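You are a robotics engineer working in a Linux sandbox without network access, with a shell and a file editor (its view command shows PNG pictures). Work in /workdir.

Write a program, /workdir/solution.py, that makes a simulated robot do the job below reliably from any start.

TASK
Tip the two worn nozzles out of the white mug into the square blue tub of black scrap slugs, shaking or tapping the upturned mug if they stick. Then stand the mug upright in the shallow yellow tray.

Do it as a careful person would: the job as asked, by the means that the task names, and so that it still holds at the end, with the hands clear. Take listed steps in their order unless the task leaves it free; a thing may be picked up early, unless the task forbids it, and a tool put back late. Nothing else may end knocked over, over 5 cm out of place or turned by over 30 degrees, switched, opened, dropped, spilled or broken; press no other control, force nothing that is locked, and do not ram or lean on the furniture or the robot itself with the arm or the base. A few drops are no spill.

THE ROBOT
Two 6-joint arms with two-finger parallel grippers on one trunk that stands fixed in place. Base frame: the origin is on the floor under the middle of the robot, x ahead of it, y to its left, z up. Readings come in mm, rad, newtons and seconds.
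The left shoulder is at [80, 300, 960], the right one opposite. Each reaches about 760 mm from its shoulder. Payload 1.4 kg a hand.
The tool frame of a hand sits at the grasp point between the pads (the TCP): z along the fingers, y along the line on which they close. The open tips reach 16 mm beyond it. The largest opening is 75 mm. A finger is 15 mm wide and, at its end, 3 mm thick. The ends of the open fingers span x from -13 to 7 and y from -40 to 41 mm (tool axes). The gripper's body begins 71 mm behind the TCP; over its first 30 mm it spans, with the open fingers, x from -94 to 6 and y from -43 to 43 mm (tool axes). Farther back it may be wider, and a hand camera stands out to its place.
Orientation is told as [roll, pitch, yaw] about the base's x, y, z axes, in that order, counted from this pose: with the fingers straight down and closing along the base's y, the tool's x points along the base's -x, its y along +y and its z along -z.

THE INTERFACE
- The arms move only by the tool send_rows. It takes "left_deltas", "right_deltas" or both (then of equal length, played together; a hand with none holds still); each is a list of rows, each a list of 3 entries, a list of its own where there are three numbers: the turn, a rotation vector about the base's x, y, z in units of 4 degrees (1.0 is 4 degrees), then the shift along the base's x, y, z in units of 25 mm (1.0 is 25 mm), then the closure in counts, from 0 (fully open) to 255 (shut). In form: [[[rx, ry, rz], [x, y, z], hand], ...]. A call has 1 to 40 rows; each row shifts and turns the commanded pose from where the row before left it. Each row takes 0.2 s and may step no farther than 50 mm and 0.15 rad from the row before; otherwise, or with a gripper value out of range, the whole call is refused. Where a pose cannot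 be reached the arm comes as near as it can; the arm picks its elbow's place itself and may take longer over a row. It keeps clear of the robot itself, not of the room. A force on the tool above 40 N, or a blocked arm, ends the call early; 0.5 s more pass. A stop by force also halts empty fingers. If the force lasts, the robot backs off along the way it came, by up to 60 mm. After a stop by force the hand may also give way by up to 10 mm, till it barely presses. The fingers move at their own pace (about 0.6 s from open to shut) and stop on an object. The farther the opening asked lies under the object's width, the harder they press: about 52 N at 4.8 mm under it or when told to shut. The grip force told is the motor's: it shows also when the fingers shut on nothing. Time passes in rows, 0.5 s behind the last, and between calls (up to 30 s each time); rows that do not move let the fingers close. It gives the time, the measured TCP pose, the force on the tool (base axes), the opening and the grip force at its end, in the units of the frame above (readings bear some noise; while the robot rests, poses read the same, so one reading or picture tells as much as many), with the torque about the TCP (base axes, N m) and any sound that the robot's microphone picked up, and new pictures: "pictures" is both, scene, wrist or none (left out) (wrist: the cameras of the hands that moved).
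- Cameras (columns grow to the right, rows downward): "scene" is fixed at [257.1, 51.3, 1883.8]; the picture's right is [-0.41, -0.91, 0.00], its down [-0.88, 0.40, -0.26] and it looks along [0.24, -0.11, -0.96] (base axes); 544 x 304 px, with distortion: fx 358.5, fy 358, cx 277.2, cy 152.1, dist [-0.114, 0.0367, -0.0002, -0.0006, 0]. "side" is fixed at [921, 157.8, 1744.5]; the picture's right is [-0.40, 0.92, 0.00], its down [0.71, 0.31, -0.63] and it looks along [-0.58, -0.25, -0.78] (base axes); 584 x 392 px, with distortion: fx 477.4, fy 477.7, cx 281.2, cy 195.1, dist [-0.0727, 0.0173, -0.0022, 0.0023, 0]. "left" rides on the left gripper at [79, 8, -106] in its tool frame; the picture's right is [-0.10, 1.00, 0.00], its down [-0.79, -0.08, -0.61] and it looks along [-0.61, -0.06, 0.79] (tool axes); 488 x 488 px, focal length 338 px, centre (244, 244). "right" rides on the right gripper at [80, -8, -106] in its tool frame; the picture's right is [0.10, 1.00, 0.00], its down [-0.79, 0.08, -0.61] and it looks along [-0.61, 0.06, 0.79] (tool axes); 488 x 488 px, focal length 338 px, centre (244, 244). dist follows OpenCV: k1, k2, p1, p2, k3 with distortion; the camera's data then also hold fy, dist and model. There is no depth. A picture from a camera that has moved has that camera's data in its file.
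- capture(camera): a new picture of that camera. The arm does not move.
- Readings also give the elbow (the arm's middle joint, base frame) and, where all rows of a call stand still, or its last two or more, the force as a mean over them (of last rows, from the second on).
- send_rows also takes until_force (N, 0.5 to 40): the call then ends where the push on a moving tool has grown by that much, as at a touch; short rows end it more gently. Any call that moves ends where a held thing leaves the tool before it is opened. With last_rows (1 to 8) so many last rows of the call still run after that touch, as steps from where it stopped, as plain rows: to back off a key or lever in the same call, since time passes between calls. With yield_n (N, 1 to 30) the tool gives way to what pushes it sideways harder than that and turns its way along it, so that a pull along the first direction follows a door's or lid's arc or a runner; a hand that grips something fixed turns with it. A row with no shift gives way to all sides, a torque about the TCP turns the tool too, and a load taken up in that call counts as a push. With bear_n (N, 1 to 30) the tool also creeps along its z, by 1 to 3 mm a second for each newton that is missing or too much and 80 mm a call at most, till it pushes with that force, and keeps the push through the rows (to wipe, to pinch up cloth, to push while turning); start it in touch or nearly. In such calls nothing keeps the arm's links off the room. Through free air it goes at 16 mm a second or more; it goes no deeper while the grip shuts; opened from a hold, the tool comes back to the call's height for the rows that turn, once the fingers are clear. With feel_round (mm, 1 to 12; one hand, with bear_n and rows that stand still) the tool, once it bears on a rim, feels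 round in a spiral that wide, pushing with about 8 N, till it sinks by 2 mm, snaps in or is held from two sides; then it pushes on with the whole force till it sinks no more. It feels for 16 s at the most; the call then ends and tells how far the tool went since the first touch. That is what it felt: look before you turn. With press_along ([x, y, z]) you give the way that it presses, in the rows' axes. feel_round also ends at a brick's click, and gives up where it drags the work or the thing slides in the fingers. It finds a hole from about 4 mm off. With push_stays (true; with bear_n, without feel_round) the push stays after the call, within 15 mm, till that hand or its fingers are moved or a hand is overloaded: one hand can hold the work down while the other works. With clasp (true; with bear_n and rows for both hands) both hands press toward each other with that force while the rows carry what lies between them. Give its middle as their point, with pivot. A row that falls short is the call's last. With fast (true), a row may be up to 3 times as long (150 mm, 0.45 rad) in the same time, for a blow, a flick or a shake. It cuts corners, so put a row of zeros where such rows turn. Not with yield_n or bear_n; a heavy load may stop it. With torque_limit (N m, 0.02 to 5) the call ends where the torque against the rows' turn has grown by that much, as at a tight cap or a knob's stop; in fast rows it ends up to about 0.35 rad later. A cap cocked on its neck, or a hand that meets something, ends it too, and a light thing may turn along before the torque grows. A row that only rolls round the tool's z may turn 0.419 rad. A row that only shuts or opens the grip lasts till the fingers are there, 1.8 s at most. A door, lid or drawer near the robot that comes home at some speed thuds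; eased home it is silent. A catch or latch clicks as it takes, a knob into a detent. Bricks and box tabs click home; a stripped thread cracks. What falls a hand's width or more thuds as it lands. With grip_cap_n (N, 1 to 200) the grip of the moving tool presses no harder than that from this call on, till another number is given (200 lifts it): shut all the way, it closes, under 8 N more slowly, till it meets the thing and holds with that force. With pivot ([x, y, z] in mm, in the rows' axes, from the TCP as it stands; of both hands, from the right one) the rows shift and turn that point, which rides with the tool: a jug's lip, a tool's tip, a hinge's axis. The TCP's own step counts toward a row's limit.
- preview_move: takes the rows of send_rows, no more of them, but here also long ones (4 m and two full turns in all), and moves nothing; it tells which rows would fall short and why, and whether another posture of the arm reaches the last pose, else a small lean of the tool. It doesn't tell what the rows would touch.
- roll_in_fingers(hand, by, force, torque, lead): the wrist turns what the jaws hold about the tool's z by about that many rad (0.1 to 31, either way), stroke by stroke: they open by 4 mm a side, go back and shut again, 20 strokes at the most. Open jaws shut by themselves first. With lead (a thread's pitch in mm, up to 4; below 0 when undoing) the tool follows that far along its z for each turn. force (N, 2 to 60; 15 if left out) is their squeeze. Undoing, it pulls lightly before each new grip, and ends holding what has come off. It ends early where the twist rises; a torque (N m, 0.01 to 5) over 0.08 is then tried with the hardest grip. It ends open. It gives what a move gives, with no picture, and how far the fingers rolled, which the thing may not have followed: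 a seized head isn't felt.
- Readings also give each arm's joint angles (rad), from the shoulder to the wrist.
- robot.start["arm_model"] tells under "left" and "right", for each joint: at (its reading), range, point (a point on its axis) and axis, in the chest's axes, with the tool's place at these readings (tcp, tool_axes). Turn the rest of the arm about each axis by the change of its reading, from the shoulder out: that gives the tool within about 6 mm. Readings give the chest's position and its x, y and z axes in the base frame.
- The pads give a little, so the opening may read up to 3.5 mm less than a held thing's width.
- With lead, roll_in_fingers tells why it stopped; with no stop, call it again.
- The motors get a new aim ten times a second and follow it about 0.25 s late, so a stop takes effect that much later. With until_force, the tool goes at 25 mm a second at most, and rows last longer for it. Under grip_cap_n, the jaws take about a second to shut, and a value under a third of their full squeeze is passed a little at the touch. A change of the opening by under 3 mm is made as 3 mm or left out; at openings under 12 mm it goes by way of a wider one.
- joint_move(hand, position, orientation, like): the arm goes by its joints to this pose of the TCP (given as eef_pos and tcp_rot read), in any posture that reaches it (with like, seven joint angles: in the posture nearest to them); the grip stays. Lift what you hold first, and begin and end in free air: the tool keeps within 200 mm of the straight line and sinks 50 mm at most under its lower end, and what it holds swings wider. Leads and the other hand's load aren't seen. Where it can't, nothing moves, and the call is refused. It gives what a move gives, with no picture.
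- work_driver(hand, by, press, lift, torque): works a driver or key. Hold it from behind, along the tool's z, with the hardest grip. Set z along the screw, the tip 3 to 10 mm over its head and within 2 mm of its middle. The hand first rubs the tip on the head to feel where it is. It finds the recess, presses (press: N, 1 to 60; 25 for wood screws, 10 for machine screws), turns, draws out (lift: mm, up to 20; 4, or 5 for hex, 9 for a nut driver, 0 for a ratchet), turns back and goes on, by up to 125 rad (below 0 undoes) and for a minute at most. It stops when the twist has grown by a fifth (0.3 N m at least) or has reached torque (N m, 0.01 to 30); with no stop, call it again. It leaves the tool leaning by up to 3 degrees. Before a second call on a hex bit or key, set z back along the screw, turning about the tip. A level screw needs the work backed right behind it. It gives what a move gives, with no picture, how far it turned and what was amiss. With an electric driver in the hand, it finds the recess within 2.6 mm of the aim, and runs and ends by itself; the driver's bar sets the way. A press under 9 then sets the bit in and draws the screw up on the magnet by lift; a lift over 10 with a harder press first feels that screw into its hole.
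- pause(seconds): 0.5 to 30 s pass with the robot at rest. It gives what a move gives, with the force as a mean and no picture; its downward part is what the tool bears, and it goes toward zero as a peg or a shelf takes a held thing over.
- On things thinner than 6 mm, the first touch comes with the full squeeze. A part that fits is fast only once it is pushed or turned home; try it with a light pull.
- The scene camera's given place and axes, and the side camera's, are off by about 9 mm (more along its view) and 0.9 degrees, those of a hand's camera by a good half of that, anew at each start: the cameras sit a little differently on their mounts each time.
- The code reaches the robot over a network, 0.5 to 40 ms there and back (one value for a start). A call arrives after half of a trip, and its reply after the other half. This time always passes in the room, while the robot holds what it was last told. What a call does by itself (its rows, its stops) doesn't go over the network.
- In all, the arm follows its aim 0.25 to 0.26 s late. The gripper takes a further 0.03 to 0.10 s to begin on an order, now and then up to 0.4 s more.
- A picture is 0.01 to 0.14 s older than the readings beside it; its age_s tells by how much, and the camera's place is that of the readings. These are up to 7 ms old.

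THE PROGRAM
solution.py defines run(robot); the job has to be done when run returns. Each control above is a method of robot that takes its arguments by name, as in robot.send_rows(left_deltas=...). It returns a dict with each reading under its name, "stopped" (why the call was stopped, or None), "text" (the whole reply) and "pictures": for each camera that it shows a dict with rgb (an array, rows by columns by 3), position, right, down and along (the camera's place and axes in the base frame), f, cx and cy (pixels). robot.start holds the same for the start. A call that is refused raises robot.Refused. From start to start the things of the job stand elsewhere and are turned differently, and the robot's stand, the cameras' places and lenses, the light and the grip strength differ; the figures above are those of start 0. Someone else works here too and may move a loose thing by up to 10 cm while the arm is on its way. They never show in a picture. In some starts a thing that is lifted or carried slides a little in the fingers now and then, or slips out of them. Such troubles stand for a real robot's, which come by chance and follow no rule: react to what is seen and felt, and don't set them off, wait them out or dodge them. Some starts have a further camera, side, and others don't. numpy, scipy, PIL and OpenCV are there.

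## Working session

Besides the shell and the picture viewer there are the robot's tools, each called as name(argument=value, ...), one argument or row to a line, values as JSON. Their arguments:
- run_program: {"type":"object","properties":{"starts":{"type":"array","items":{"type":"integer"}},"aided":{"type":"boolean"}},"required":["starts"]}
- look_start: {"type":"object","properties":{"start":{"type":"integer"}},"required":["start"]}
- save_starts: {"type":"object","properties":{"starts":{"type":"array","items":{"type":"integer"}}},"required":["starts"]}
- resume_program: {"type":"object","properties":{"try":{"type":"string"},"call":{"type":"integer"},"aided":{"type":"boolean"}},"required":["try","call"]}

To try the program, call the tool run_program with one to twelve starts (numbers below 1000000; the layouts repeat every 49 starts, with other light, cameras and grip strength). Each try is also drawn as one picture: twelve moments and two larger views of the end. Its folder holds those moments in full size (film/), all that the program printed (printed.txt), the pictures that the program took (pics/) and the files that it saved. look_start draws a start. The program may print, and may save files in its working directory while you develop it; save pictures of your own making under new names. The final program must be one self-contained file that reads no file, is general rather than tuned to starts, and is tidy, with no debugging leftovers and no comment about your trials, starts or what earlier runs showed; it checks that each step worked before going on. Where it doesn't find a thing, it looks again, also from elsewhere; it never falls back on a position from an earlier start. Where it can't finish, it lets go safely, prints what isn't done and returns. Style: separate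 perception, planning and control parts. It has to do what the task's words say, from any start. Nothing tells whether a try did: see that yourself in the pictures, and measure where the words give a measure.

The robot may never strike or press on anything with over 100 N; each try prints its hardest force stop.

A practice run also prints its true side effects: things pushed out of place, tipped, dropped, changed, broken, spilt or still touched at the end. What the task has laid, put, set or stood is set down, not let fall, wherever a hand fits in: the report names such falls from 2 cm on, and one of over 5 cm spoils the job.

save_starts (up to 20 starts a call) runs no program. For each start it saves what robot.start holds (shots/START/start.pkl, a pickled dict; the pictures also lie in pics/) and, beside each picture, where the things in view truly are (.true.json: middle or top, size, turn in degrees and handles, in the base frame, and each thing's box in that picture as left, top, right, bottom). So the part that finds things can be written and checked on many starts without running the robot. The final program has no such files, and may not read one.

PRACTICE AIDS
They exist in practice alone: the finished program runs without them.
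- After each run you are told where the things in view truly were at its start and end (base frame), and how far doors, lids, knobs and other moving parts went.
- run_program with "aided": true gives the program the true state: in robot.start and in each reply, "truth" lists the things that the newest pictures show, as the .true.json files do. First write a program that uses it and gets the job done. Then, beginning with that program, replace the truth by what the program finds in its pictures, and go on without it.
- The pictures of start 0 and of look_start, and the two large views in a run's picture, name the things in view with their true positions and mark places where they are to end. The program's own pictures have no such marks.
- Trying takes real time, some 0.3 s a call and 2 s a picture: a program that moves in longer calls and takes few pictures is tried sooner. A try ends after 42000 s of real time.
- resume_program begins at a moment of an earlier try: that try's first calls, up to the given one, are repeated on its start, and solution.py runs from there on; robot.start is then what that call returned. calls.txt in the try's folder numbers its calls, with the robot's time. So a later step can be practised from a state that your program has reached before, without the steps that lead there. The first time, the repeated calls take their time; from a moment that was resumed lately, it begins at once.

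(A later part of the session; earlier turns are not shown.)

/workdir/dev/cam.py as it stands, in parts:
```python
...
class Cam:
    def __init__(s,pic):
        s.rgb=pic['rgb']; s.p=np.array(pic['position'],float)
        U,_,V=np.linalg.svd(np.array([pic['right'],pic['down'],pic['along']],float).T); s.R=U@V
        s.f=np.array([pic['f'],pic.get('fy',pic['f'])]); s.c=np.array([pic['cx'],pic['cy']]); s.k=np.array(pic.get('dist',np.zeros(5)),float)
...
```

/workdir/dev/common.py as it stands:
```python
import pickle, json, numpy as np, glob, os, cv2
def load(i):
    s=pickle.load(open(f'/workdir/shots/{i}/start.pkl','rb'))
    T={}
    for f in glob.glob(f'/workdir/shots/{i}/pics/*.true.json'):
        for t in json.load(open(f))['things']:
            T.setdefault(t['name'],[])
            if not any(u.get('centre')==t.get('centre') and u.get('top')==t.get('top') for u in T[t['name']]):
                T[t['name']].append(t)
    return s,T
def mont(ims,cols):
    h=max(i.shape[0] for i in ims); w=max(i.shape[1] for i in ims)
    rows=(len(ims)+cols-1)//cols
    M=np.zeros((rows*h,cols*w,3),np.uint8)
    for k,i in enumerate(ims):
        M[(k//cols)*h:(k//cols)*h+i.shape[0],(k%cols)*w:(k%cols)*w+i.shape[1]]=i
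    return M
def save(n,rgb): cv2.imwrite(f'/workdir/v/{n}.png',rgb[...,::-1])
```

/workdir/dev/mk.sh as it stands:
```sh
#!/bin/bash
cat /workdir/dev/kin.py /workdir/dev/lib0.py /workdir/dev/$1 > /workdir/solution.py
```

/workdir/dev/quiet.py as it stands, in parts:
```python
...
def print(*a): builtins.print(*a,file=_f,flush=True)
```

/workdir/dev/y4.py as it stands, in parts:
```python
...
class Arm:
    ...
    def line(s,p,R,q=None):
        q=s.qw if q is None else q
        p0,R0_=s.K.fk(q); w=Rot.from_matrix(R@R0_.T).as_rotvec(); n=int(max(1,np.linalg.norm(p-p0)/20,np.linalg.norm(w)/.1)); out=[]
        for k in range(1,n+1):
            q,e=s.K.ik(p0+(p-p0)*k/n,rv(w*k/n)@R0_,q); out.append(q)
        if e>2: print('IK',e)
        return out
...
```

View /workdir/v/a.png

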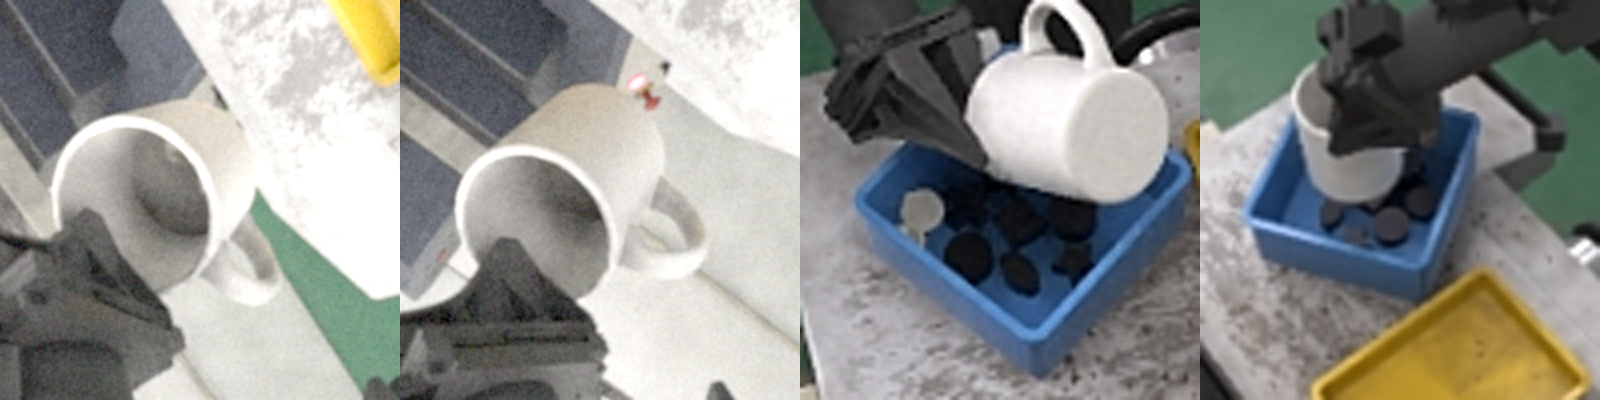

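```bash
cd /workdir/dev
cat > p_head.py <<'E'
"""Tip two nozzles out of a mug into a scrap tub, then stand the mug in a tray.

Perception fits the outlines of the three things to the pictures.  Planning finds a
pinch on the mug's wall, a pouring path and a place in the tray.  Control plays these
on the soft arms.  The job at the end ties them together and checks every step.
Lengths are in mm and angles in rad, in the base frame unless said otherwise.
"""
from dataclasses import dataclass

import cv2
import numpy as np
from scipy.ndimage import maximum_filter
from scipy.optimize import least_squares
from scipy.spatial.transform import Rotation

UP = np.array([0.0, 0.0, 1.0])
FINGERS_DOWN = np.diag([-1.0, 1.0, -1.0])


class Trouble(Exception):
    """A step did not work."""


# ---------------------------------------------------------------- geometry

def unit(v):
    return v / np.maximum(np.linalg.norm(v, axis=-1, keepdims=True), 1e-9)


def turn(rotvec):
    return cv2.Rodrigues(np.asarray(rotvec, float))[0]


def rotvec_of(matrix):
    return Rotation.from_matrix(matrix).as_rotvec()


def heading(yaw):
    return np.array([np.cos(yaw), np.sin(yaw), 0.0])


def circle(count):
    angle = np.arange(count) * 2 * np.pi / count
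    return np.c_[np.cos(angle), np.sin(angle), np.zeros(count)]


@dataclass
class Pose:
    p: np.ndarray
    R: np.ndarray

    @staticmethod
    def level(p, yaw=0.0):
        return Pose(np.array(p, float), turn(yaw * UP))

    @property
    def yaw(self):
        return np.arctan2(self.R[1, 0], self.R[0, 0])

    @property
    def tilt(self):
        return np.arccos(np.clip(self.R[2, 2], -1, 1))

    def __matmul__(self, other):
        return Pose(self.p + self.R @ other.p, self.R @ other.R)

    def inverse(self):
        return Pose(-self.R.T @ self.p, self.R.T)

    def shifted(self, shift):
        return Pose(self.p + shift, self.R)

    def place(self, points):
        return self.p + np.asarray(points, float) @ self.R.T

    def local(self, points):
        return (np.asarray(points, float) - self.p) @ self.R

E
cat > p_perc.py <<'E'

# ---------------------------------------------------------------- perception

class View:
    """One picture with its camera model and the channels that the shapes are found in."""

    def __init__(self, picture):
        axes = np.array([picture["right"], picture["down"], picture["along"]], float).T
        self.pose = Pose(np.array(picture["position"], float), Rotation.from_matrix(axes).as_matrix())
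        self.focal = np.array([picture["f"], picture.get("fy", picture["f"])], float)
        self.centre = np.array([picture["cx"], picture["cy"]], float) - 0.5
        self.dist = np.array(picture.get("dist", np.zeros(5)), float)
        self.rgb = self._balanced(picture["rgb"].astype(np.float32))
        red, green, blue = cv2.split(cv2.GaussianBlur(self.rgb, (0, 0), 0.7))
        total = red + green + blue + 20
        self.grey = np.log(total)
        self.chroma = {"blue": blue - (red + green) / 2, "yellow": np.minimum(red, green) - blue}
        self.colour = {"blue": np.clip(self.chroma["blue"] / total * 20 - 2.0, 0, 1),
                       "yellow": np.clip(self.chroma["yellow"] / total * 10 - 1.4, 0, 1)}

    @staticmethod
    def _balanced(rgb):
        """Take out the colour cast, judged from the bright, nearly grey pixels."""
        high, low = rgb.max(2), rgb.min(2)
        pale = (high - low < 0.3 * high) & (high > 0.45 * np.percentile(high, 99)) & (high < 250)
        if pale.sum() < 500:
            return rgb
        cast = np.median(rgb[pale] / rgb[pale].mean(1, keepdims=True), axis=0)
        return rgb / cast.astype(np.float32)

    def project(self, points):
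        """Pixels of points; those that the lens cannot see land far outside."""
        local = self.pose.local(points)
        depth = np.maximum(local[..., 2], 1.0)
        x, y = local[..., 0] / depth, local[..., 1] / depth
        r2 = x * x + y * y
        k1, k2, p1, p2, k3 = self.dist
        gain = np.where(r2 < 2.0, 1 + r2 * (k1 + r2 * (k2 + r2 * k3)), 5.0)
        lens = np.stack([x * gain + 2 * p1 * x * y + p2 * (r2 + 2 * x * x),
                         y * gain + p1 * (r2 + 2 * y * y) + 2 * p2 * x * y], -1)
        return np.clip(lens * self.focal + self.centre, -1e4, 1e4)

    def rays(self, pixels):
        plain = cv2.undistortPoints(((pixels - self.centre) / self.focal)[:, None], np.eye(3), self.dist)
        return unit(np.c_[plain[:, 0], np.ones(len(pixels))]) @ self.pose.R.T

    def mm_per_pixel(self, points):
        return np.maximum(self.pose.local(points)[..., 2], 20.0) / self.focal[0]

    def sample(self, image, points):
        """Values of a channel at a grid of points; nan where the picture ends."""
        pixels = self.project(points).astype(np.float32)
        return cv2.remap(image, pixels, None, cv2.INTER_LINEAR,
                         borderMode=cv2.BORDER_CONSTANT, borderValue=np.nan)


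def outward(points, tangents, eye, away):
    """Directions square to an outline and to the line of sight, on the side of `away`."""
    normals = unit(np.cross(tangents, points - eye))
    return normals * np.where((normals * away).sum(1) < 0, -1, 1)[:, None]


def falling(profile):
    """How much a profile drops over two pixels, at each of its half-pixel steps."""
    return np.nan_to_num(profile[:, :-4] - profile[:, 4:])


@dataclass
class Bin:
    """An open, round-cornered box of one colour with a flanged rim."""
    name: str
    colour: str
    half: tuple
    height: float
    symmetry: float
    flange: float = 2.5
    flange_depth: float = 4.0
    corner: float = 9.0
    taper: float = 0.0

    def loop(self, grow, z):
        angle = (np.arange(4)[:, None] + np.linspace(0, 1, 4)).ravel() * np.pi / 2
        side = np.repeat([[1, 1], [-1, 1], [-1, -1], [1, -1]], 4, axis=0)
        arc = (self.corner + grow) * np.c_[np.cos(angle), np.sin(angle)]
        return np.c_[side * (np.array(self.half) - self.corner) + arc, np.full(16, z)]

    def outline(self, eye):
        """The silhouette seen from `eye`: that of the rim and that of the body under it."""
        below = self.height - self.flange_depth
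        solids = [np.r_[self.loop(self.flange, self.height), self.loop(self.flange, below)],
                  np.r_[self.loop(0, below), self.loop(-self.taper, 0)]]

        def shadow(points):
            return (1e3 * (points - eye)[:, :2] / np.maximum(eye[2] - points[:, 2:], 1)).astype(np.float32)

        hulls = [s[cv2.convexHull(shadow(s), returnPoints=False)[:, 0]] for s in solids]
        points, tangents = [], []
        for hull, other in zip(hulls, hulls[::-1]):
            closed = np.r_[hull, hull[:1]]
            steps = np.diff(closed, axis=0)
            run = np.r_[0, np.cumsum(np.linalg.norm(steps, axis=1))]
            at = np.arange(0, run[-1], 6.0)
            edge = np.searchsorted(run, at, side="right") - 1
            along = closed[edge] + unit(steps[edge]) * (at - run[edge])[:, None]
            cover = shadow(other)
            free = [cv2.pointPolygonTest(cover, tuple(map(float, s)), False) < 0 for s in shadow(along)]
            points.append(along[free])
            tangents.append(steps[edge][free])
        points, tangents = np.concatenate(points), np.concatenate(tangents)
        return points, outward(points, tangents, eye, points - self.height / 2 * UP)

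    def evidence(self, view, points, normals, step):
        blurred = cv2.GaussianBlur(view.colour[self.colour], (0, 0), 0.4 * step)
        gap = normals * 0.7 * step * view.mm_per_pixel(points)[..., None]
        inside, outside = view.sample(blurred, points - gap), view.sample(blurred, points + gap)
        return np.nan_to_num(inside - 1.5 * outside).mean(1)

    def edges(self, view, lines):
        """Strength of the drop from the bin's colour to any other along each line."""
        member = view.sample(view.colour[self.colour], lines)
        chroma = view.sample(view.chroma[self.colour], lines)
        inner = np.pad(member, ((0, 0), (2, 0)), "edge")[:, :-6]
        outer = np.pad(member, ((0, 0), (0, 2)), "edge")[:, 6:]
        return falling(chroma) / 15 * ((inner > 0.5) & (outer < 0.5))


class Mug:
    """The mug, known by the bright ring of its rim; its handle points along its own x."""
    name = "mug"
    symmetry = 0.0
    radius, wall, height = 39.0, 4.0, 95.0
    handle = np.array([[48, 0, 17], [57, 0, 22], [65, 0, 31], [70, 0, 42], [72, 0, 54],
                       [72, 0, 66], [67, 0, 76], [61, 0, 81], [55, 0, 83], [47, 0, 81]], float)

    def outline(self, eye):
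        """Both edges of the rim, with normals that lead off it."""
        ring = circle(48)
        points = np.r_[ring * self.radius, ring * (self.radius - self.wall)] + self.height * UP
        tangents = np.tile(np.cross(UP, ring), (2, 1))
        return points, outward(points, tangents, eye, np.r_[ring, -ring])

    def evidence(self, view, points, normals, step):
        blurred = cv2.GaussianBlur(view.grey, (0, 0), 0.4 * step)
        half = points.shape[1] // 2
        middle = (points[:, :half] + points[:, half:]) / 2
        gap = normals * (1.2 + 0.6 * step) * view.mm_per_pixel(points)[..., None]
        rim = view.sample(blurred, middle)
        off = view.sample(blurred, points + gap)
        outer, inner = np.nan_to_num(rim - off[:, :half]), np.nan_to_num(rim - off[:, half:])
        return (np.tanh(inner / 0.12) + np.tanh(np.minimum(inner, outer) / 0.08)).mean(1) / 2

    def edges(self, view, lines):
        return falling(view.sample(view.grey, lines)) / 0.05


TUB = Bin("tub", "blue", (75.0, 75.0), 70.0, np.pi / 2)
TRAY = Bin("tray", "yellow", (85.0, 65.0), 30.0, np.pi)
MUG = Mug()


@dataclass
class Sighting:
    """A fitted pose, the share of the outline that backs it, and how loosely that fixes it."""
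    pose: Pose
    support: float
    doubt: float


def match_edges(view, shape, pose, span):
    """For each outline point: how far out (mm) the picture's edge lies, and whether there is one."""
    points, normals = shape.outline(pose.local(view.pose.p))
    points, normals = pose.place(points), normals @ pose.R.T
    scale = view.mm_per_pixel(points)
    steps = np.arange(-span - 1.5, span + 1.6, 0.5)
    strength = shape.edges(view, points[:, None] + normals[:, None] * (scale[:, None] * steps)[..., None])
    before, here, after = strength[:, :-2], strength[:, 1:-1], strength[:, 2:]
    steps = steps[3:-3]
    merit = np.where((here >= before) & (here >= after) & (here > 1), np.sqrt(np.abs(here)), 0)
    best = np.argmax(merit / (1 + (steps / span) ** 2), axis=1)
    row = np.arange(len(points))
    a, b, c = before[row, best], here[row, best], after[row, best]
    offset = steps[best] + 0.25 * (c - a) / np.maximum(2 * b - a - c, 1e-6)
    return points, normals, offset * scale, merit[row, best] > 0


def fit_outline(view, shape, pose, slack, spans=(6, 4, 3, 2, 2)):
    """Move a shape onto the picture's edges.  `slack` is how far its shift and turn may err."""
    slack, moved = np.array(slack, float), np.zeros(6)
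    for span in spans:
        points, normals, offset, found = match_edges(view, shape, pose, span)
        scale, pivot = view.mm_per_pixel(points), points.mean(0)
        design = np.c_[normals, np.cross(points - pivot, normals)] * slack / scale[:, None]
        wanted = np.where(found, offset / scale, 0)
        change = np.zeros(6)
        for width in np.geomspace(span, max(0.6, span / 5), 5):
            weight = found / (1 + ((wanted - design @ change) / width) ** 2) ** 2
            stiffness = design.T @ (design * weight[:, None]) + np.eye(6)
            change = np.linalg.solve(stiffness, design.T @ (weight * wanted) - moved)
        moved += change
        shift, rotation = (change * slack)[:3], turn((change * slack)[3:])
        pose = Pose(pivot + shift + rotation @ (pose.p - pivot), rotation @ pose.R)
    support = np.mean(found & (np.abs(wanted - design @ change) < 1.2))
    spread = np.sqrt(np.diag(np.linalg.inv(stiffness))) * slack
    return Sighting(pose, support, np.linalg.norm(spread[:3]))


def candidates(view, shape, centre, reach, step, count):
    """The likeliest upright poses on the level of `centre`, on a grid of `step` pixels."""
    pitch = step * view.mm_per_pixel(centre + shape.height * UP)
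    axis = np.arange(-reach, reach + pitch, pitch)
    shifts = np.stack(np.meshgrid(axis, axis, [0.0], indexing="ij"), -1).reshape(-1, 3)
    yaws = np.arange(0, shape.symmetry + 1e-6, np.pi / 18)
    scores = []
    for yaw in yaws:
        pose = Pose.level(centre, yaw)
        points, normals = shape.outline(pose.local(view.pose.p))
        points, normals = pose.place(points[::2]), normals[::2] @ pose.R.T
        parts = np.array_split(shifts, 1 + len(shifts) // 8000)
        scores.append(np.concatenate([shape.evidence(view, points + s[:, None], normals, step) for s in parts]))
    best = np.max(scores, axis=0)
    peaks = np.flatnonzero(best == maximum_filter(best.reshape(len(axis), -1), 5).ravel())
    peaks = peaks[np.argsort(-best[peaks])[:count]]
    turned = yaws[np.argmax(scores, axis=0)]
    return [(best[k], Pose.level(centre + shifts[k], turned[k])) for k in peaks]
E
cat > t1.py <<'E'
from common import *
exec(open('p_head.py').read()+open('p_perc.py').read())
def truth(T):
    b=np.array(T['mug'][0]['centre'])+[19,0,0]; b[2]=860
    t=T['slug tub'][0]; tub=Pose.level(t['centre'][:2]+[860],np.radians(t['yaw']))
    t=T['count tray'][0]; tray=Pose.level(t['top'][:2]+[860],np.radians(t['yaw']+90))
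    return {'mug':Pose.level(b,np.pi),'tub':tub,'tray':tray}
def draw(v,items,s=3,box=None):
    im=cv2.resize(np.clip(v.rgb,0,255).astype(np.uint8),None,fx=s,fy=s,interpolation=cv2.INTER_CUBIC)
    for sh,p in items:
        X,N=sh.outline(p.local(v.pose.p))
        for u in v.project(p.place(X)): cv2.circle(im,(int((u[0]+.5)*s*16-8),int((u[1]+.5)*s*16-8)),14,(255,0,0),-1,cv2.LINE_AA,4)
    return im
FREE=[30,30,30,.1,.1,.2]; FLAT=[30,30,.01,1e-4,1e-4,.2]
E
cat > t2.py <<'E'
exec(open('t1.py').read())
import time
s,V=pickle.load(open('/workdir/runs/009_start8/views.pkl','rb')); G=truth(load(8)[1]); ims=[]
for k in (2,4,5,7,8,9):
    (n,pic),=V[k]['pictures'].items(); v=View(pic); items=[]
    for sh in(TUB,TRAY,MUG):
        t=time.time(); C=candidates(v,sh,G[sh.name].p,80,8 if sh is not MUG else 3,3)
        S=[fit_outline(v,sh,p,FREE,(14,10,6,4,3,2,2)) for c,p in C]; j=np.argmax([x.support for x in S]); x=S[j]
        print(k,n,sh.name,j,f'{C[j][0]:.2f} sup {x.support:.2f} doubt {x.doubt:.1f}',(x.pose.p-G[sh.name].p).round(),np.degrees(x.pose.R[:2,2]).round(1),f'{time.time()-t:.2f}s')
        if x.support>.25: items.append((sh,x.pose))
    ims.append(draw(v,items,1.6)[:440])
save('a',mont(ims,2))
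E
python t2.py
```

```text
2 left tub 0 0.40 sup 0.64 doubt 1.9 [-24.  12. -18.] [ 5.7 -0.1] 0.07s
2 left tray 1 0.31 sup 0.54 doubt 2.8 [-16.   6. -35.] [-0.7 -2. ] 0.11s
2 left mug 1 0.29 sup 0.68 doubt 5.9 [-40.  11. -15.] [6.  0.5] 0.07s
4 left tub 0 0.44 sup 0.87 doubt 1.1 [-18.   7. -18.] [5.6 0.3] 0.07s
4 left tray 1 0.29 sup 0.42 doubt 3.6 [-57.  73.  13.] [ 5.8 -0.5] 0.16s
4 left mug 0 0.29 sup 0.41 doubt 6.3 [ 93. -96. -10.] [-1.   6.6] 0.09s
5 left tub 0 0.00 sup 0.00 doubt 52.0 [84. 84.  0.] [0. 0.] 0.10s
5 left tray 0 0.26 sup 0.29 doubt 10.6 [-20.  -5.  -7.] [2.8 0.5] 0.14s
5 left mug 0 0.18 sup 1.00 doubt 1.1 [-32.   0.  -5.] [4.9 1.5] 0.05s
7 right tub 0 0.63 sup 0.56 doubt 1.1 [ -1. -19.  -2.] [ 1.6 -1. ] 0.09s
7 right tray 0 0.51 sup 0.69 doubt 2.1 [  9.  -1. -21.] [-2.6  4.6] 0.08s
7 right mug 0 0.26 sup 0.45 doubt 4.8 [ -52. -131.   34.] [-3.   5.4] 0.02s
8 right tub 0 0.39 sup 0.58 doubt 1.0 [  5. -18. -10.] [0.3 1.2] 0.10s
8 right tray 1 0.28 sup 0.58 doubt 5.2 [-15. -44.   0.] [-3.8 10.3] 0.10s
8 right mug 0 0.11 sup 0.50 doubt 29.6 [-73.   6.   8.] [0.7 7.6] 0.02s
9 right tub 1 0.19 sup 0.37 doubt 5.0 [ 93. -14. -22.] [ 8.8 -5.7] 0.18s
9 right tray 0 0.55 sup 0.62 doubt 0.8 [  1. -14.   4.] [-0.1 -0.5] 0.14s
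9 right mug 2 0.19 sup 0.43 doubt 4.2 [-64. -85.  18.] [  8.8 -15.5] 0.03s
```

View /workdir/v/a.png

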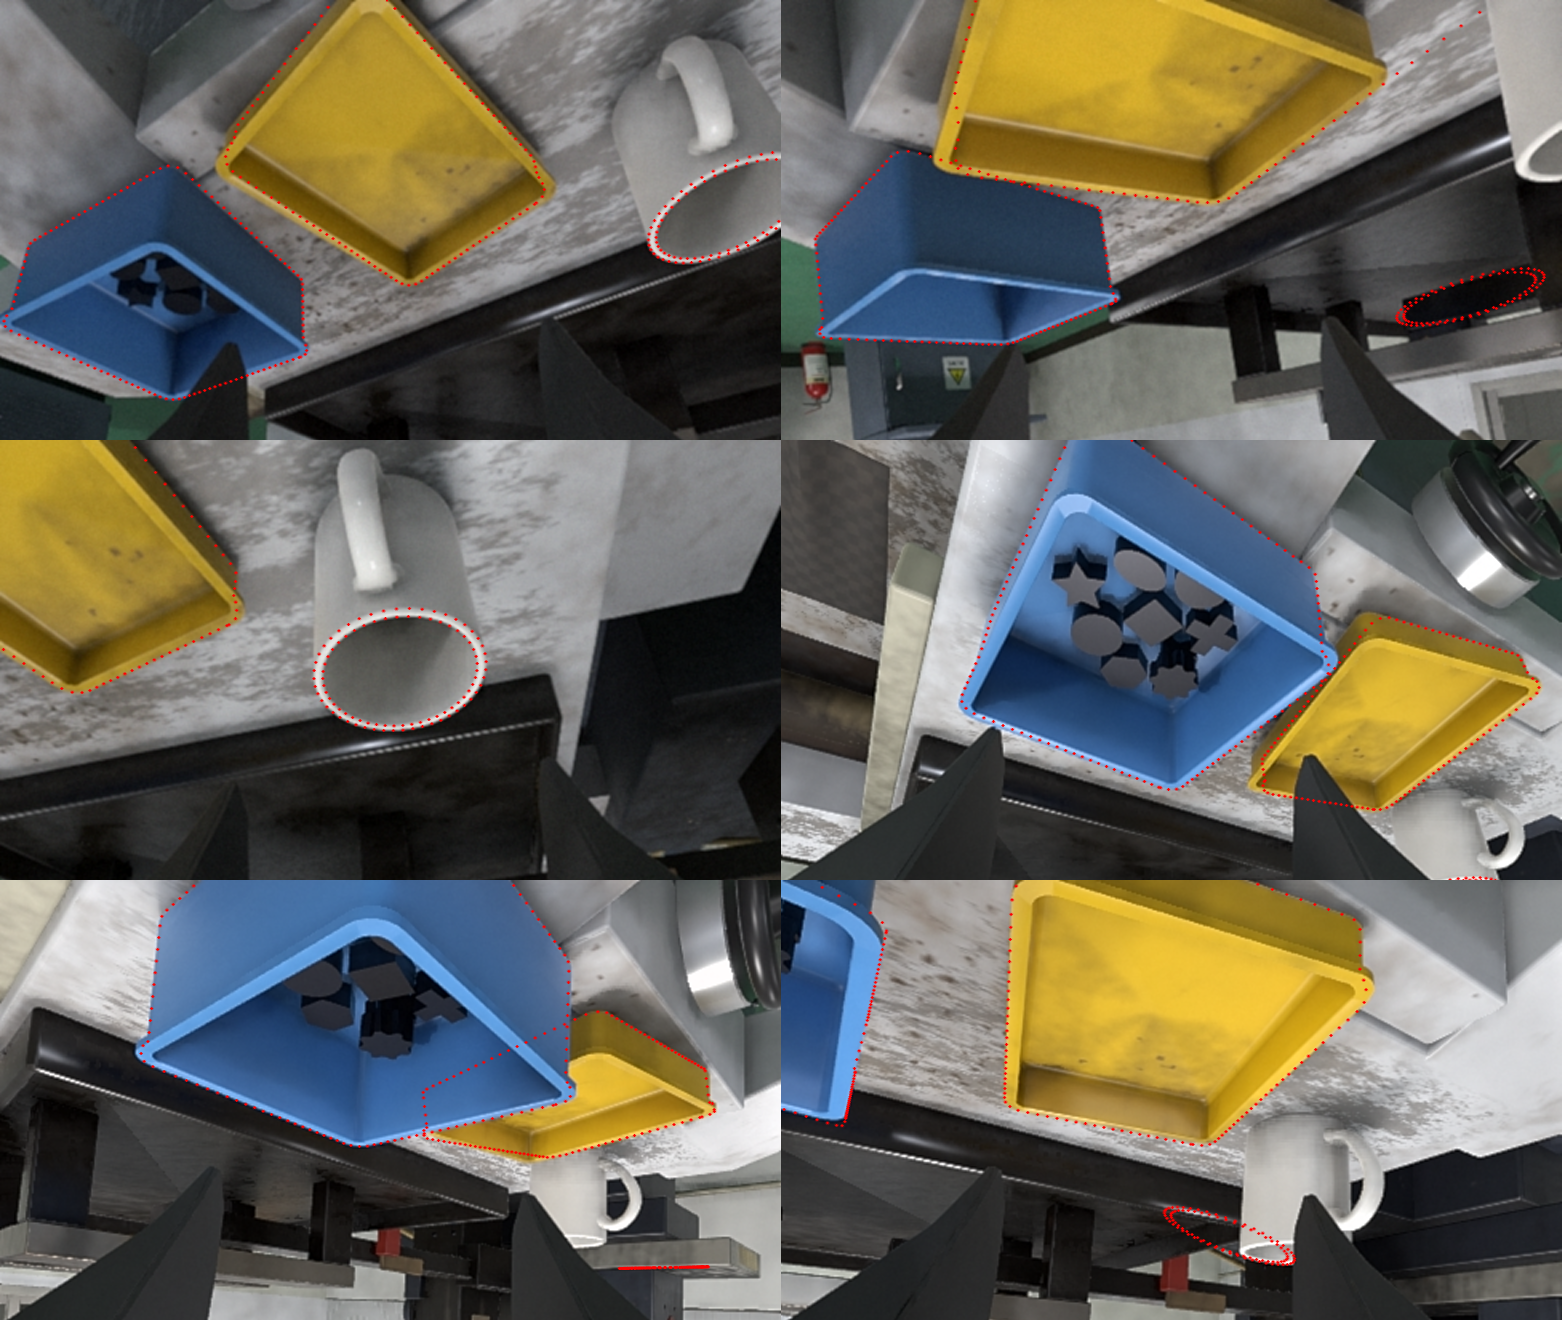

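```bash
cd /workdir/dev; cat > t3.py <<'E'
exec(open('t1.py').read())
from scipy.optimize import minimize
D={'tub':[],'tray':[],'mug':[]}
for st in (8,19,33):
    s,V=pickle.load(open(f'/workdir/runs/009_start{st}/views.pkl','rb')); G=truth(load(st)[1])
    for r in V[2:]:
        (n,pic),=r['pictures'].items(); v=View(pic)
        for sh in(TUB,TRAY,MUG):
            C=candidates(v,sh,G[sh.name].p,50,8 if sh is not MUG else 3,3)
            S=[fit_outline(v,sh,p,FREE,(14,10,6,4,3,2,2)) for c,p in C]; x=max(S,key=lambda x:x.support)
            if x.support>(.5 if sh is not MUG else .8) and x.doubt<2: D[sh.name].append((v,x.pose))
for sh,names,x0 in((TUB,('flange','flange_depth','corner','taper'),[3.5,4,9,.5]),(TRAY,('flange','flange_depth','corner','taper'),[3.5,4,9,.5]),(MUG,('wall',),[4.2])):
    print(sh.name,len(D[sh.name]))
    def cost(x):
        for n,a in zip(names,x): setattr(sh,n,a)
        c=[]
        for v,p in D[sh.name][:8]:
            f=fit_outline(v,sh,p,FREE,(5,3,2)); _,_,o,ok=match_edges(v,sh,f.pose,3); c.append(np.mean(np.minimum(np.abs(o[ok]),1.5)))
        return np.mean(c)
    r=minimize(cost,x0,method='Nelder-Mead',options=dict(maxfev=120,initial_simplex=np.r_[[x0],x0+np.eye(len(x0))*np.array([1,1.5,3,1.5])[:len(x0)]]))
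    print(r.x.round(2),r.fun,cost(r.x),[round(fit_outline(v,sh,p,FREE).support,2) for v,p in D[sh.name]])
E
python t3.py
```

```text
tub 10
[3.88 5.51 6.3  1.19] 0.23421746139435495 0.23421746139435495 [np.float64(0.59), np.float64(0.93), np.float64(0.65), np.float64(0.67), np.float64(0.71), np.float64(0.94), np.float64(0.72), np.float64(0.52), np.float64(0.91), np.float64(0.88)]
tray 7
[3.1  4.33 7.79 1.42] 0.2927225210584652 0.2927225210584652 [np.float64(0.64), np.float64(0.83), np.float64(0.57), np.float64(0.84), np.float64(0.54), np.float64(0.79), np.float64(0.96)]
mug 6
[4.18] 0.24171779525492265 0.24171779525492265 [np.float64(0.99), np.float64(0.99), np.float64(0.95), np.float64(0.97), np.float64(0.98), np.float64(0.84)]
```

```bash
cd /workdir/dev; python - <<'E'
s=open('p_perc.py').read()
s=s.replace('''    flange: float = 2.5
    flange_depth: float = 4.0
    corner: float = 9.0
    taper: float = 0.0
''','''    flange = 3.5
    flange_depth = 5.0
    corner = 7.0
    taper = 1.3
''').replace('39.0, 4.0, 95.0','39.0, 4.2, 95.0')
open('p_perc.py','w').write(s)
E
cat > t4.py <<'E'
exec(open('t1.py').read())
class All:
    def __init__(s,G): s.G=G
    def outline(s,eye):
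        P=[];N=[]; s.n=[]
        for sh in(TUB,TRAY,MUG):
            g=s.G[sh.name]; p,n=sh.outline(g.local(eye)); P.append(g.place(p)); N.append(n@g.R.T); s.n.append(len(p))
        return np.concatenate(P),np.concatenate(N)
    def edges(s,v,L):
        return np.concatenate([sh.edges(v,l) for sh,l in zip((TUB,TRAY,MUG),np.split(L,np.cumsum(s.n)[:2]))])
def go(v,G):
    A=All(G); c=max(candidates(v,TUB,G['tub'].p,60,2,1)+candidates(v,TRAY,G['tray'].p,60,2,1),key=lambda c:c[0])
    sh=min((c[1].p-G[k].p for k in('tub','tray')),key=np.linalg.norm)
    f=fit_outline(v,A,Pose.level(sh),[30,30,30,.05,.05,.05],(8,6,4,3,2,2)); _,_,o,ok=match_edges(v,A,f.pose,2)
    parts=np.split(np.where(ok,o,np.nan),np.r_[np.cumsum(A.n)[:2],sum(A.n)-48])
    return [f.support]+[np.nanmean(p) for p in parts]+list(f.pose.place(G['tray'].p)-G['tray'].p)
for cam in('scene','side'):
    out=[]
    for i in range(40):
        s,T=load(i); out.append(go(View(s['pictures'][cam]),truth(T)))
    out=np.array(out); g=out[:,0]>.7; print(cam,g.sum(),np.nanmean(out[g],0).round(2),np.nanstd(out[g],0).round(2),np.abs(out[g]).max(0).round(1))
for st in (8,19,33):
    s,V=pickle.load(open(f'/workdir/runs/009_start{st}/views.pkl','rb')); G=truth(load(st)[1])
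    for r in V[2:]:
        (n,pic),=r['pictures'].items(); o=go(View(pic),G)
        if o[0]>.6: print(st,n,np.round(o,2))
E
python t4.py 2>&1 | grep -v Warn
```

```text
  return [f.support]+[np.nanmean(p) for p in parts]+list(f.pose.place(G['tray'].p)-G['tray'].p)
scene 40 [ 0.81 -0.11 -0.73  2.52  0.38  2.83 -4.9  -1.68] [ 0.06  0.49  0.29  0.4   0.33 10.39 13.09  8.66] [ 0.9  1.5  1.5  3.8  1.1 23.6 38.1 22.4]
side 33 [ 0.81  0.09 -0.77  2.12  0.27 -0.95 -0.92  0.13] [0.06 0.3  0.47 0.57 0.5  9.87 7.37 8.96] [ 0.9  0.7  1.7  3.6  1.4 34.8 19.3 21. ]
19 right [  0.67  -0.02  -0.16   1.57   1.1  -15.86  -7.81 -14.88]
33 left [ 0.6  -0.19 -0.04  0.16 -0.08 -0.47 -5.5  -2.24]
```

```bash
cd /workdir/dev; python - <<'E'
s=open('p_perc.py').read()
s=s.replace('''    def __init__(self, picture):
        axes''','''    def __init__(self, name, picture):
        self.name = name
        self.fixed = name not in ("left", "right")
        axes''')
s=s.replace('''    pose: Pose
    support: float
    doubt: float
''','''    pose: Pose
    support: float
    doubt: float
    evidence: float = 0.0
''')
s+='''

def rate(view, shape, sighting):
    """Add how well the picture shows the shape, rather than mere edges, at the fitted pose."""
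    points, normals = shape.outline(sighting.pose.local(view.pose.p))
    points, normals = sighting.pose.place(points), normals @ sighting.pose.R.T
    sighting.evidence = float(shape.evidence(view, points[None], normals[None], 1.5)[0])
    return sighting


def search(view, shape, centre, reach, rise=0.0):
    """The best fit within `reach` of `centre`; its level may be off by `rise`."""
    size = shape.size / view.mm_per_pixel(centre + shape.height * UP)
    step = max(1.0, size / shape.fineness)
    lean = 0.015 if view.fixed else 0.08
    sight = centre - view.pose.p
    levels = np.linspace(-rise, rise, 1 + 2 * int(rise / -sight[2] * shape.fineness / 3))
    levels = levels if len(levels) > 1 else [0.0]
    found = [c for dz in levels for c in candidates(view, shape, centre + sight * dz / sight[2], reach, step, 3)]
    found.sort(key=lambda c: -c[0])
    spans = [max(2, round(s * step)) for s in (2, 1.5, 1, 0.7, 0.5, 0)]
    slack = [30, 30, max(rise, 0.3), lean, lean, 0.2]
    fits = [rate(view, shape, fit_outline(view, shape, pose, slack, spans)) for _, pose in found[:4]]
    return max(fits, key=lambda s: s.support + s.evidence)


def search_by_colour(view, shape):
    """A bin at an unknown level: each patch of its colour is put as far off as its size tells."""
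    contours = cv2.findContours((view.colour[shape.colour] > 0.5).astype(np.uint8),
                                cv2.RETR_EXTERNAL, cv2.CHAIN_APPROX_SIMPLE)[0]
    fits = []
    for patch in sorted(contours, key=cv2.contourArea)[-5:]:
        moments = cv2.moments(cv2.convexHull(patch))
        if moments["m00"] < 200:
            continue
        ray = view.rays(np.array([[moments["m10"], moments["m01"]]]) / moments["m00"])[0]
        if ray[2] > -0.2:
            continue
        trial = Pose.level(view.pose.p + 1000 * ray - shape.height / 2 * UP)
        outline = view.project(trial.place(shape.outline(trial.local(view.pose.p))[0]))
        distance = 1000 * np.sqrt(cv2.contourArea(cv2.convexHull(outline.astype(np.float32))) / moments["m00"])
        centre = view.pose.p + distance * ray - shape.height / 2 * UP
        if np.all(np.abs(centre - WORKSPACE_CENTRE) < WORKSPACE_HALF):
            fits.append(search(view, shape, centre, 40, rise=60))
    return max(fits, key=lambda s: s.support + s.evidence, default=None)
'''
s=s.replace('''    taper = 1.3
''','''    taper = 1.3
    size, fineness = 150.0, 24
''').replace('''39.0, 4.2, 95.0
''','''39.2, 4.2, 95.0
    size, fineness = 78.0, 32
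''').replace('''class View:''','''WORKSPACE_CENTRE = np.array([480.0, 0.0, 850.0])
WORKSPACE_HALF = np.array([330.0, 600.0, 250.0])


class View:''')
open('p_perc.py','w').write(s)
E
cat > t5.py <<'E'
exec(open('t1.py').read())
import time
for cam in('scene','side'):
  for i in range(40):
    s,T=load(i); G=truth(T); t0=time.time(); v=View(cam,s['pictures'][cam])
    a=search_by_colour(v,TUB); b=search_by_colour(v,TRAY); ok=[x for x in(a,b) if x and x.support>.6]
    if not ok: print(cam,i,'none',[x and round(x.support,2) for x in(a,b)]); continue
    z=np.average([x.pose.p[2] for x in ok],weights=[x.doubt**-2 for x in ok]); o=f'{cam[:2]}{i:2d} z{z-860:4.0f}'; E=[]
    for sh,x in((TUB,a),(TRAY,b),(MUG,None)):
        f=search(v,sh,np.array([480,0,z]),450)
        e=f.pose.p-G[sh.name].p; E.append(e); o+=f' | {f.support:.2f} {f.evidence:.2f} {f.doubt:.1f}'+(f' dz{x.pose.p[2]-z:3.0f}' if x else '')
    bad=max(np.linalg.norm(E[0]-E[2]),np.linalg.norm(E[1]-E[2]))
    if cam=='scene' and i<12 or bad>9 or f.evidence<.6: print(o,E[2][:2].round(),(E[0]-E[2])[:2].round(),(E[1]-E[2])[:2].round(),f'{time.time()-t0:.1f}s')
E
python t5.py
```

```text
sc 0 z  -6 | 0.88 0.42 0.8 dz  5 | 0.73 0.19 1.1 dz-12 | 0.69 0.60 0.9 [-17. -25.] [ 6. -2.] [ 2. -0.] 6.0s
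sc 1 z -23 | 0.88 0.54 1.0 dz  3 | 0.89 0.27 1.0 dz -3 | 0.91 0.93 0.9 [  4. -33.] [  3. -13.] [ 3. -7.] 5.9s
sc 2 z   4 | 0.76 0.46 0.9 dz 12 | 0.92 0.27 0.8 dz -8 | 0.96 0.86 0.8 [-16.  -9.] [ 1. -3.] [ 0. -1.] 6.0s
sc 3 z  -1 | 0.78 0.49 1.0 dz 10 | 1.00 0.28 0.8 dz -8 | 0.85 0.85 1.1 [  7. -14.] [11. -3.] [6. 0.] 6.2s
sc 4 z -36 | 0.99 0.60 1.1 dz 14 | 0.83 0.34 1.0 dz-59 | 0.80 0.77 0.9 [-12.  -7.] [ 3. -6.] [ 1. -1.] 6.3s
sc 5 z  10 | 1.00 0.56 0.7 dz  2 | 0.79 0.21 0.9 dz -4 | 0.69 0.56 0.9 [  3. -13.] [ 0. -4.] [ 2. -1.] 6.3s
sc 6 z  -8 | 0.81 0.54 1.1 dz  6 | 0.88 0.22 0.8 dz -4 | 0.88 0.88 0.8 [-7. -8.] [-0. -5.] [ 1. -1.] 6.9s
sc 7 z   4 | 1.00 0.66 0.7 dz  4 | 1.00 0.30 0.7 dz -5 | 0.89 0.82 0.8 [ 1. 13.] [-0.  0.] [2. 1.] 6.7s
sc 8 z -10 | 0.81 0.49 1.2 dz  5 | 0.81 0.35 1.1 dz -6 | 0.91 0.92 0.9 [-16.  -8.] [-3. -9.] [-3. -5.] 6.4s
sc 9 z -23 | 0.66 0.39 1.1 dz -8 | 0.89 0.35 1.0 dz  5 | 0.76 0.85 0.9 [ 2. -9.] [ -4. -14.] [ 3. -7.] 6.5s
sc10 z   5 | 1.00 0.47 0.8 dz  3 | 0.75 0.20 1.0 dz -7 | 0.79 0.58 1.1 [ 4. -9.] [ 5. -1.] [ 3. -0.] 6.2s
sc11 z -29 | 0.63 0.40 1.3 dz 16 | 0.70 0.32 1.0 dz-49 | 0.81 0.87 0.8 [ 2. -8.] [ 2. -5.] [-0. -2.] 6.6s
sc13 z   4 | 1.00 0.53 0.7 dz  4 | 0.75 0.19 0.9 dz-10 | 0.75 0.52 0.8 [-7.  0.] [ 3. -1.] [1. 1.] 6.3s
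sc15 z -14 | 0.74 0.43 1.0 dz  3 | 1.00 0.31 0.8 dz -2 | 0.88 0.73 1.0 [-2. 14.] [9. 2.] [5. 1.] 6.2s
sc19 z -45 | 0.55 0.46 1.2 dz-54 | 0.98 0.45 1.1 dz 17 | 0.67 0.78 1.0 [-19.  -6.] [  1. -18.] [ 3. -6.] 5.8s
sc23 z  -7 | 0.92 0.34 0.8 dz  5 | 0.74 0.20 1.0 dz-11 | 0.60 0.56 1.0 [ 8. -4.] [ 4. -4.] [ 2. -1.] 5.5s
sc25 z  -3 | 0.80 0.44 1.0 dz -1 | 0.86 0.28 1.0 dz  1 | 0.79 0.82 1.2 [13. -3.] [ 9. -4.] [6. 1.] 6.0s
sc26 z -12 | 0.67 0.42 1.1 dz  2 | 0.85 0.28 0.9 dz -1 | 0.88 0.90 0.8 [  9. -14.] [ 9. -8.] [ 3. -3.] 6.6s
sc27 z  16 | 0.74 0.46 1.2 dz  0 | 0.68 0.22 1.1 dz-43 | 0.92 0.74 0.9 [-7. -6.] [  4. -10.] [ 1. -3.] 5.9s
sc28 z -43 | 0.45 0.41 1.3 dz-46 | 0.74 0.28 1.0 dz 31 | 0.57 0.71 1.2 [  1. -23.] [ -6. -32.] [  3. -13.] 5.5s
sc32 z -36 | 0.66 0.54 1.4 dz 33 | 0.69 0.34 1.5 dz-43 | 0.54 0.64 1.1 [  6. -38.] [  9. -23.] [ 4. -9.] 6.0s
sc33 z -29 | 0.82 0.40 0.9 dz-11 | 0.80 0.34 1.0 dz 21 | 0.64 0.56 1.0 [  4. -14.] [ 11. -12.] [ 5. -4.] 5.9s
sc35 z  -5 | 0.78 0.45 0.8 dz  5 | 0.73 0.20 1.0 dz -9 | 0.72 0.57 0.9 [-5. -9.] [-2. -4.] [-1. -1.] 5.9s
sc36 z -12 | 0.75 0.40 1.2 dz 16 | 0.69 0.18 1.3 dz-28 | 0.67 0.69 0.9 [  2. -12.] [  6. -10.] [ 2. -8.] 5.8s
sc38 z  -8 | 0.95 0.44 0.9 dz  6 | 0.73 0.19 1.2 dz-15 | 0.76 0.58 1.2 [-21.  18.] [-1.  1.] [-1.  2.] 5.7s
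si 0 z -55 | 0.59 0.08 0.8 dz-24 | 0.49 0.33 0.7 dz 29 | 0.54 0.42 0.9 [-19.  -5.] [ -5. -28.] [ 5. -8.] 6.2s
si 3 z   5 | 1.00 0.59 0.7 dz  9 | 1.00 0.33 0.8 dz-12 | 0.66 0.19 1.1 [-16.  -9.] [ 1. -0.] [ 1. -0.] 6.0s
si 4 z -28 | 0.90 0.55 1.1 dz  6 | 0.80 0.31 1.1 dz -9 | 0.65 0.58 1.2 [  5. -11.] [-3. -8.] [ 1. -1.] 5.7s
si 5 z  -9 | 0.46 0.41 1.1 dz 11 | 0.86 0.38 0.7 dz  0 | 0.85 0.87 0.8 [-12.  -7.] [ -4. -11.] [-1. -4.] 6.5s
si 8 z -17 | 0.62 0.45 1.2 dz -1 | 1.00 0.37 0.9 dz  1 | 0.77 0.84 1.2 [-35.  -7.] [ -5. -10.] [-6. -6.] 5.7s
si20 z -26 | 0.71 0.59 0.9 dz -1 | 1.00 0.36 0.7 dz  1 | 0.88 0.84 0.9 [-23.  -4.] [ 0. -9.] [-0. -4.] 5.6s
si21 z -32 | 0.46 0.20 1.0 dz-92 | 0.61 0.07 0.8 dz 52 | 0.49 0.39 1.1 [-44.   4.] [-1. -8.] [-0.  1.] 5.5s
si24 z  -3 | 0.96 0.39 0.6 dz  3 | 0.97 0.33 0.7 dz -4 | 0.78 0.58 0.9 [0. 7.] [ 3. -0.] [3. 1.] 5.6s
si27 z   4 | 1.00 0.51 0.6 dz  3 | 0.77 0.21 0.8 dz -8 | 0.81 0.52 0.7 [ 6. -5.] [-2. -0.] [-0.  0.] 5.5s
si29 z-192 | 0.39 0.18 1.1 | 0.66 0.24 1.1 dz  0 | 0.31 0.15 1.9 [-335. -495.] [159. 390.] [143. 463.] 5.8s
si32 z -15 | 0.46 0.37 0.8 dz-32 | 0.71 0.36 0.7 dz 26 | 0.83 0.82 0.8 [-6.  4.] [ -6. -11.] [-1. -2.] 6.1s
si36 z  -3 | 0.73 0.43 0.7 dz  7 | 0.65 0.18 0.7 dz-10 | 0.89 0.59 0.7 [-0.  4.] [ 1. -4.] [-1. -2.] 5.9s
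```

```bash
cd /workdir/dev; cat > t6.py <<'E'
exec(open('t1.py').read())
ims=[]
for cam,i in(('scene',19),('scene',28),('scene',32),('scene',11),('side',0),('side',29)):
    s,T=load(i); G=truth(T); v=View(cam,s['pictures'][cam])
    a=search_by_colour(v,TUB); b=search_by_colour(v,TRAY)
    im=draw(v,[(sh,x.pose) for sh,x in((TUB,a),(TRAY,b)) if x],3)
    m=cv2.resize(np.dstack([v.colour['yellow'],v.colour['yellow'],v.colour['blue']])*255,None,fx=3,fy=3,interpolation=0).astype(np.uint8)
    u=(v.project((G['tub'].p+G['tray'].p)/2+[0,0,30])*3).astype(int)
    for x in(im,m): ims.append(cv2.copyMakeBorder(x,200,200,200,200,0)[max(0,u[1]):u[1]+400,max(0,u[0]):u[0]+400])
save('a',mont(ims,4))
E
python t6.py
```

```text
(no output)
```

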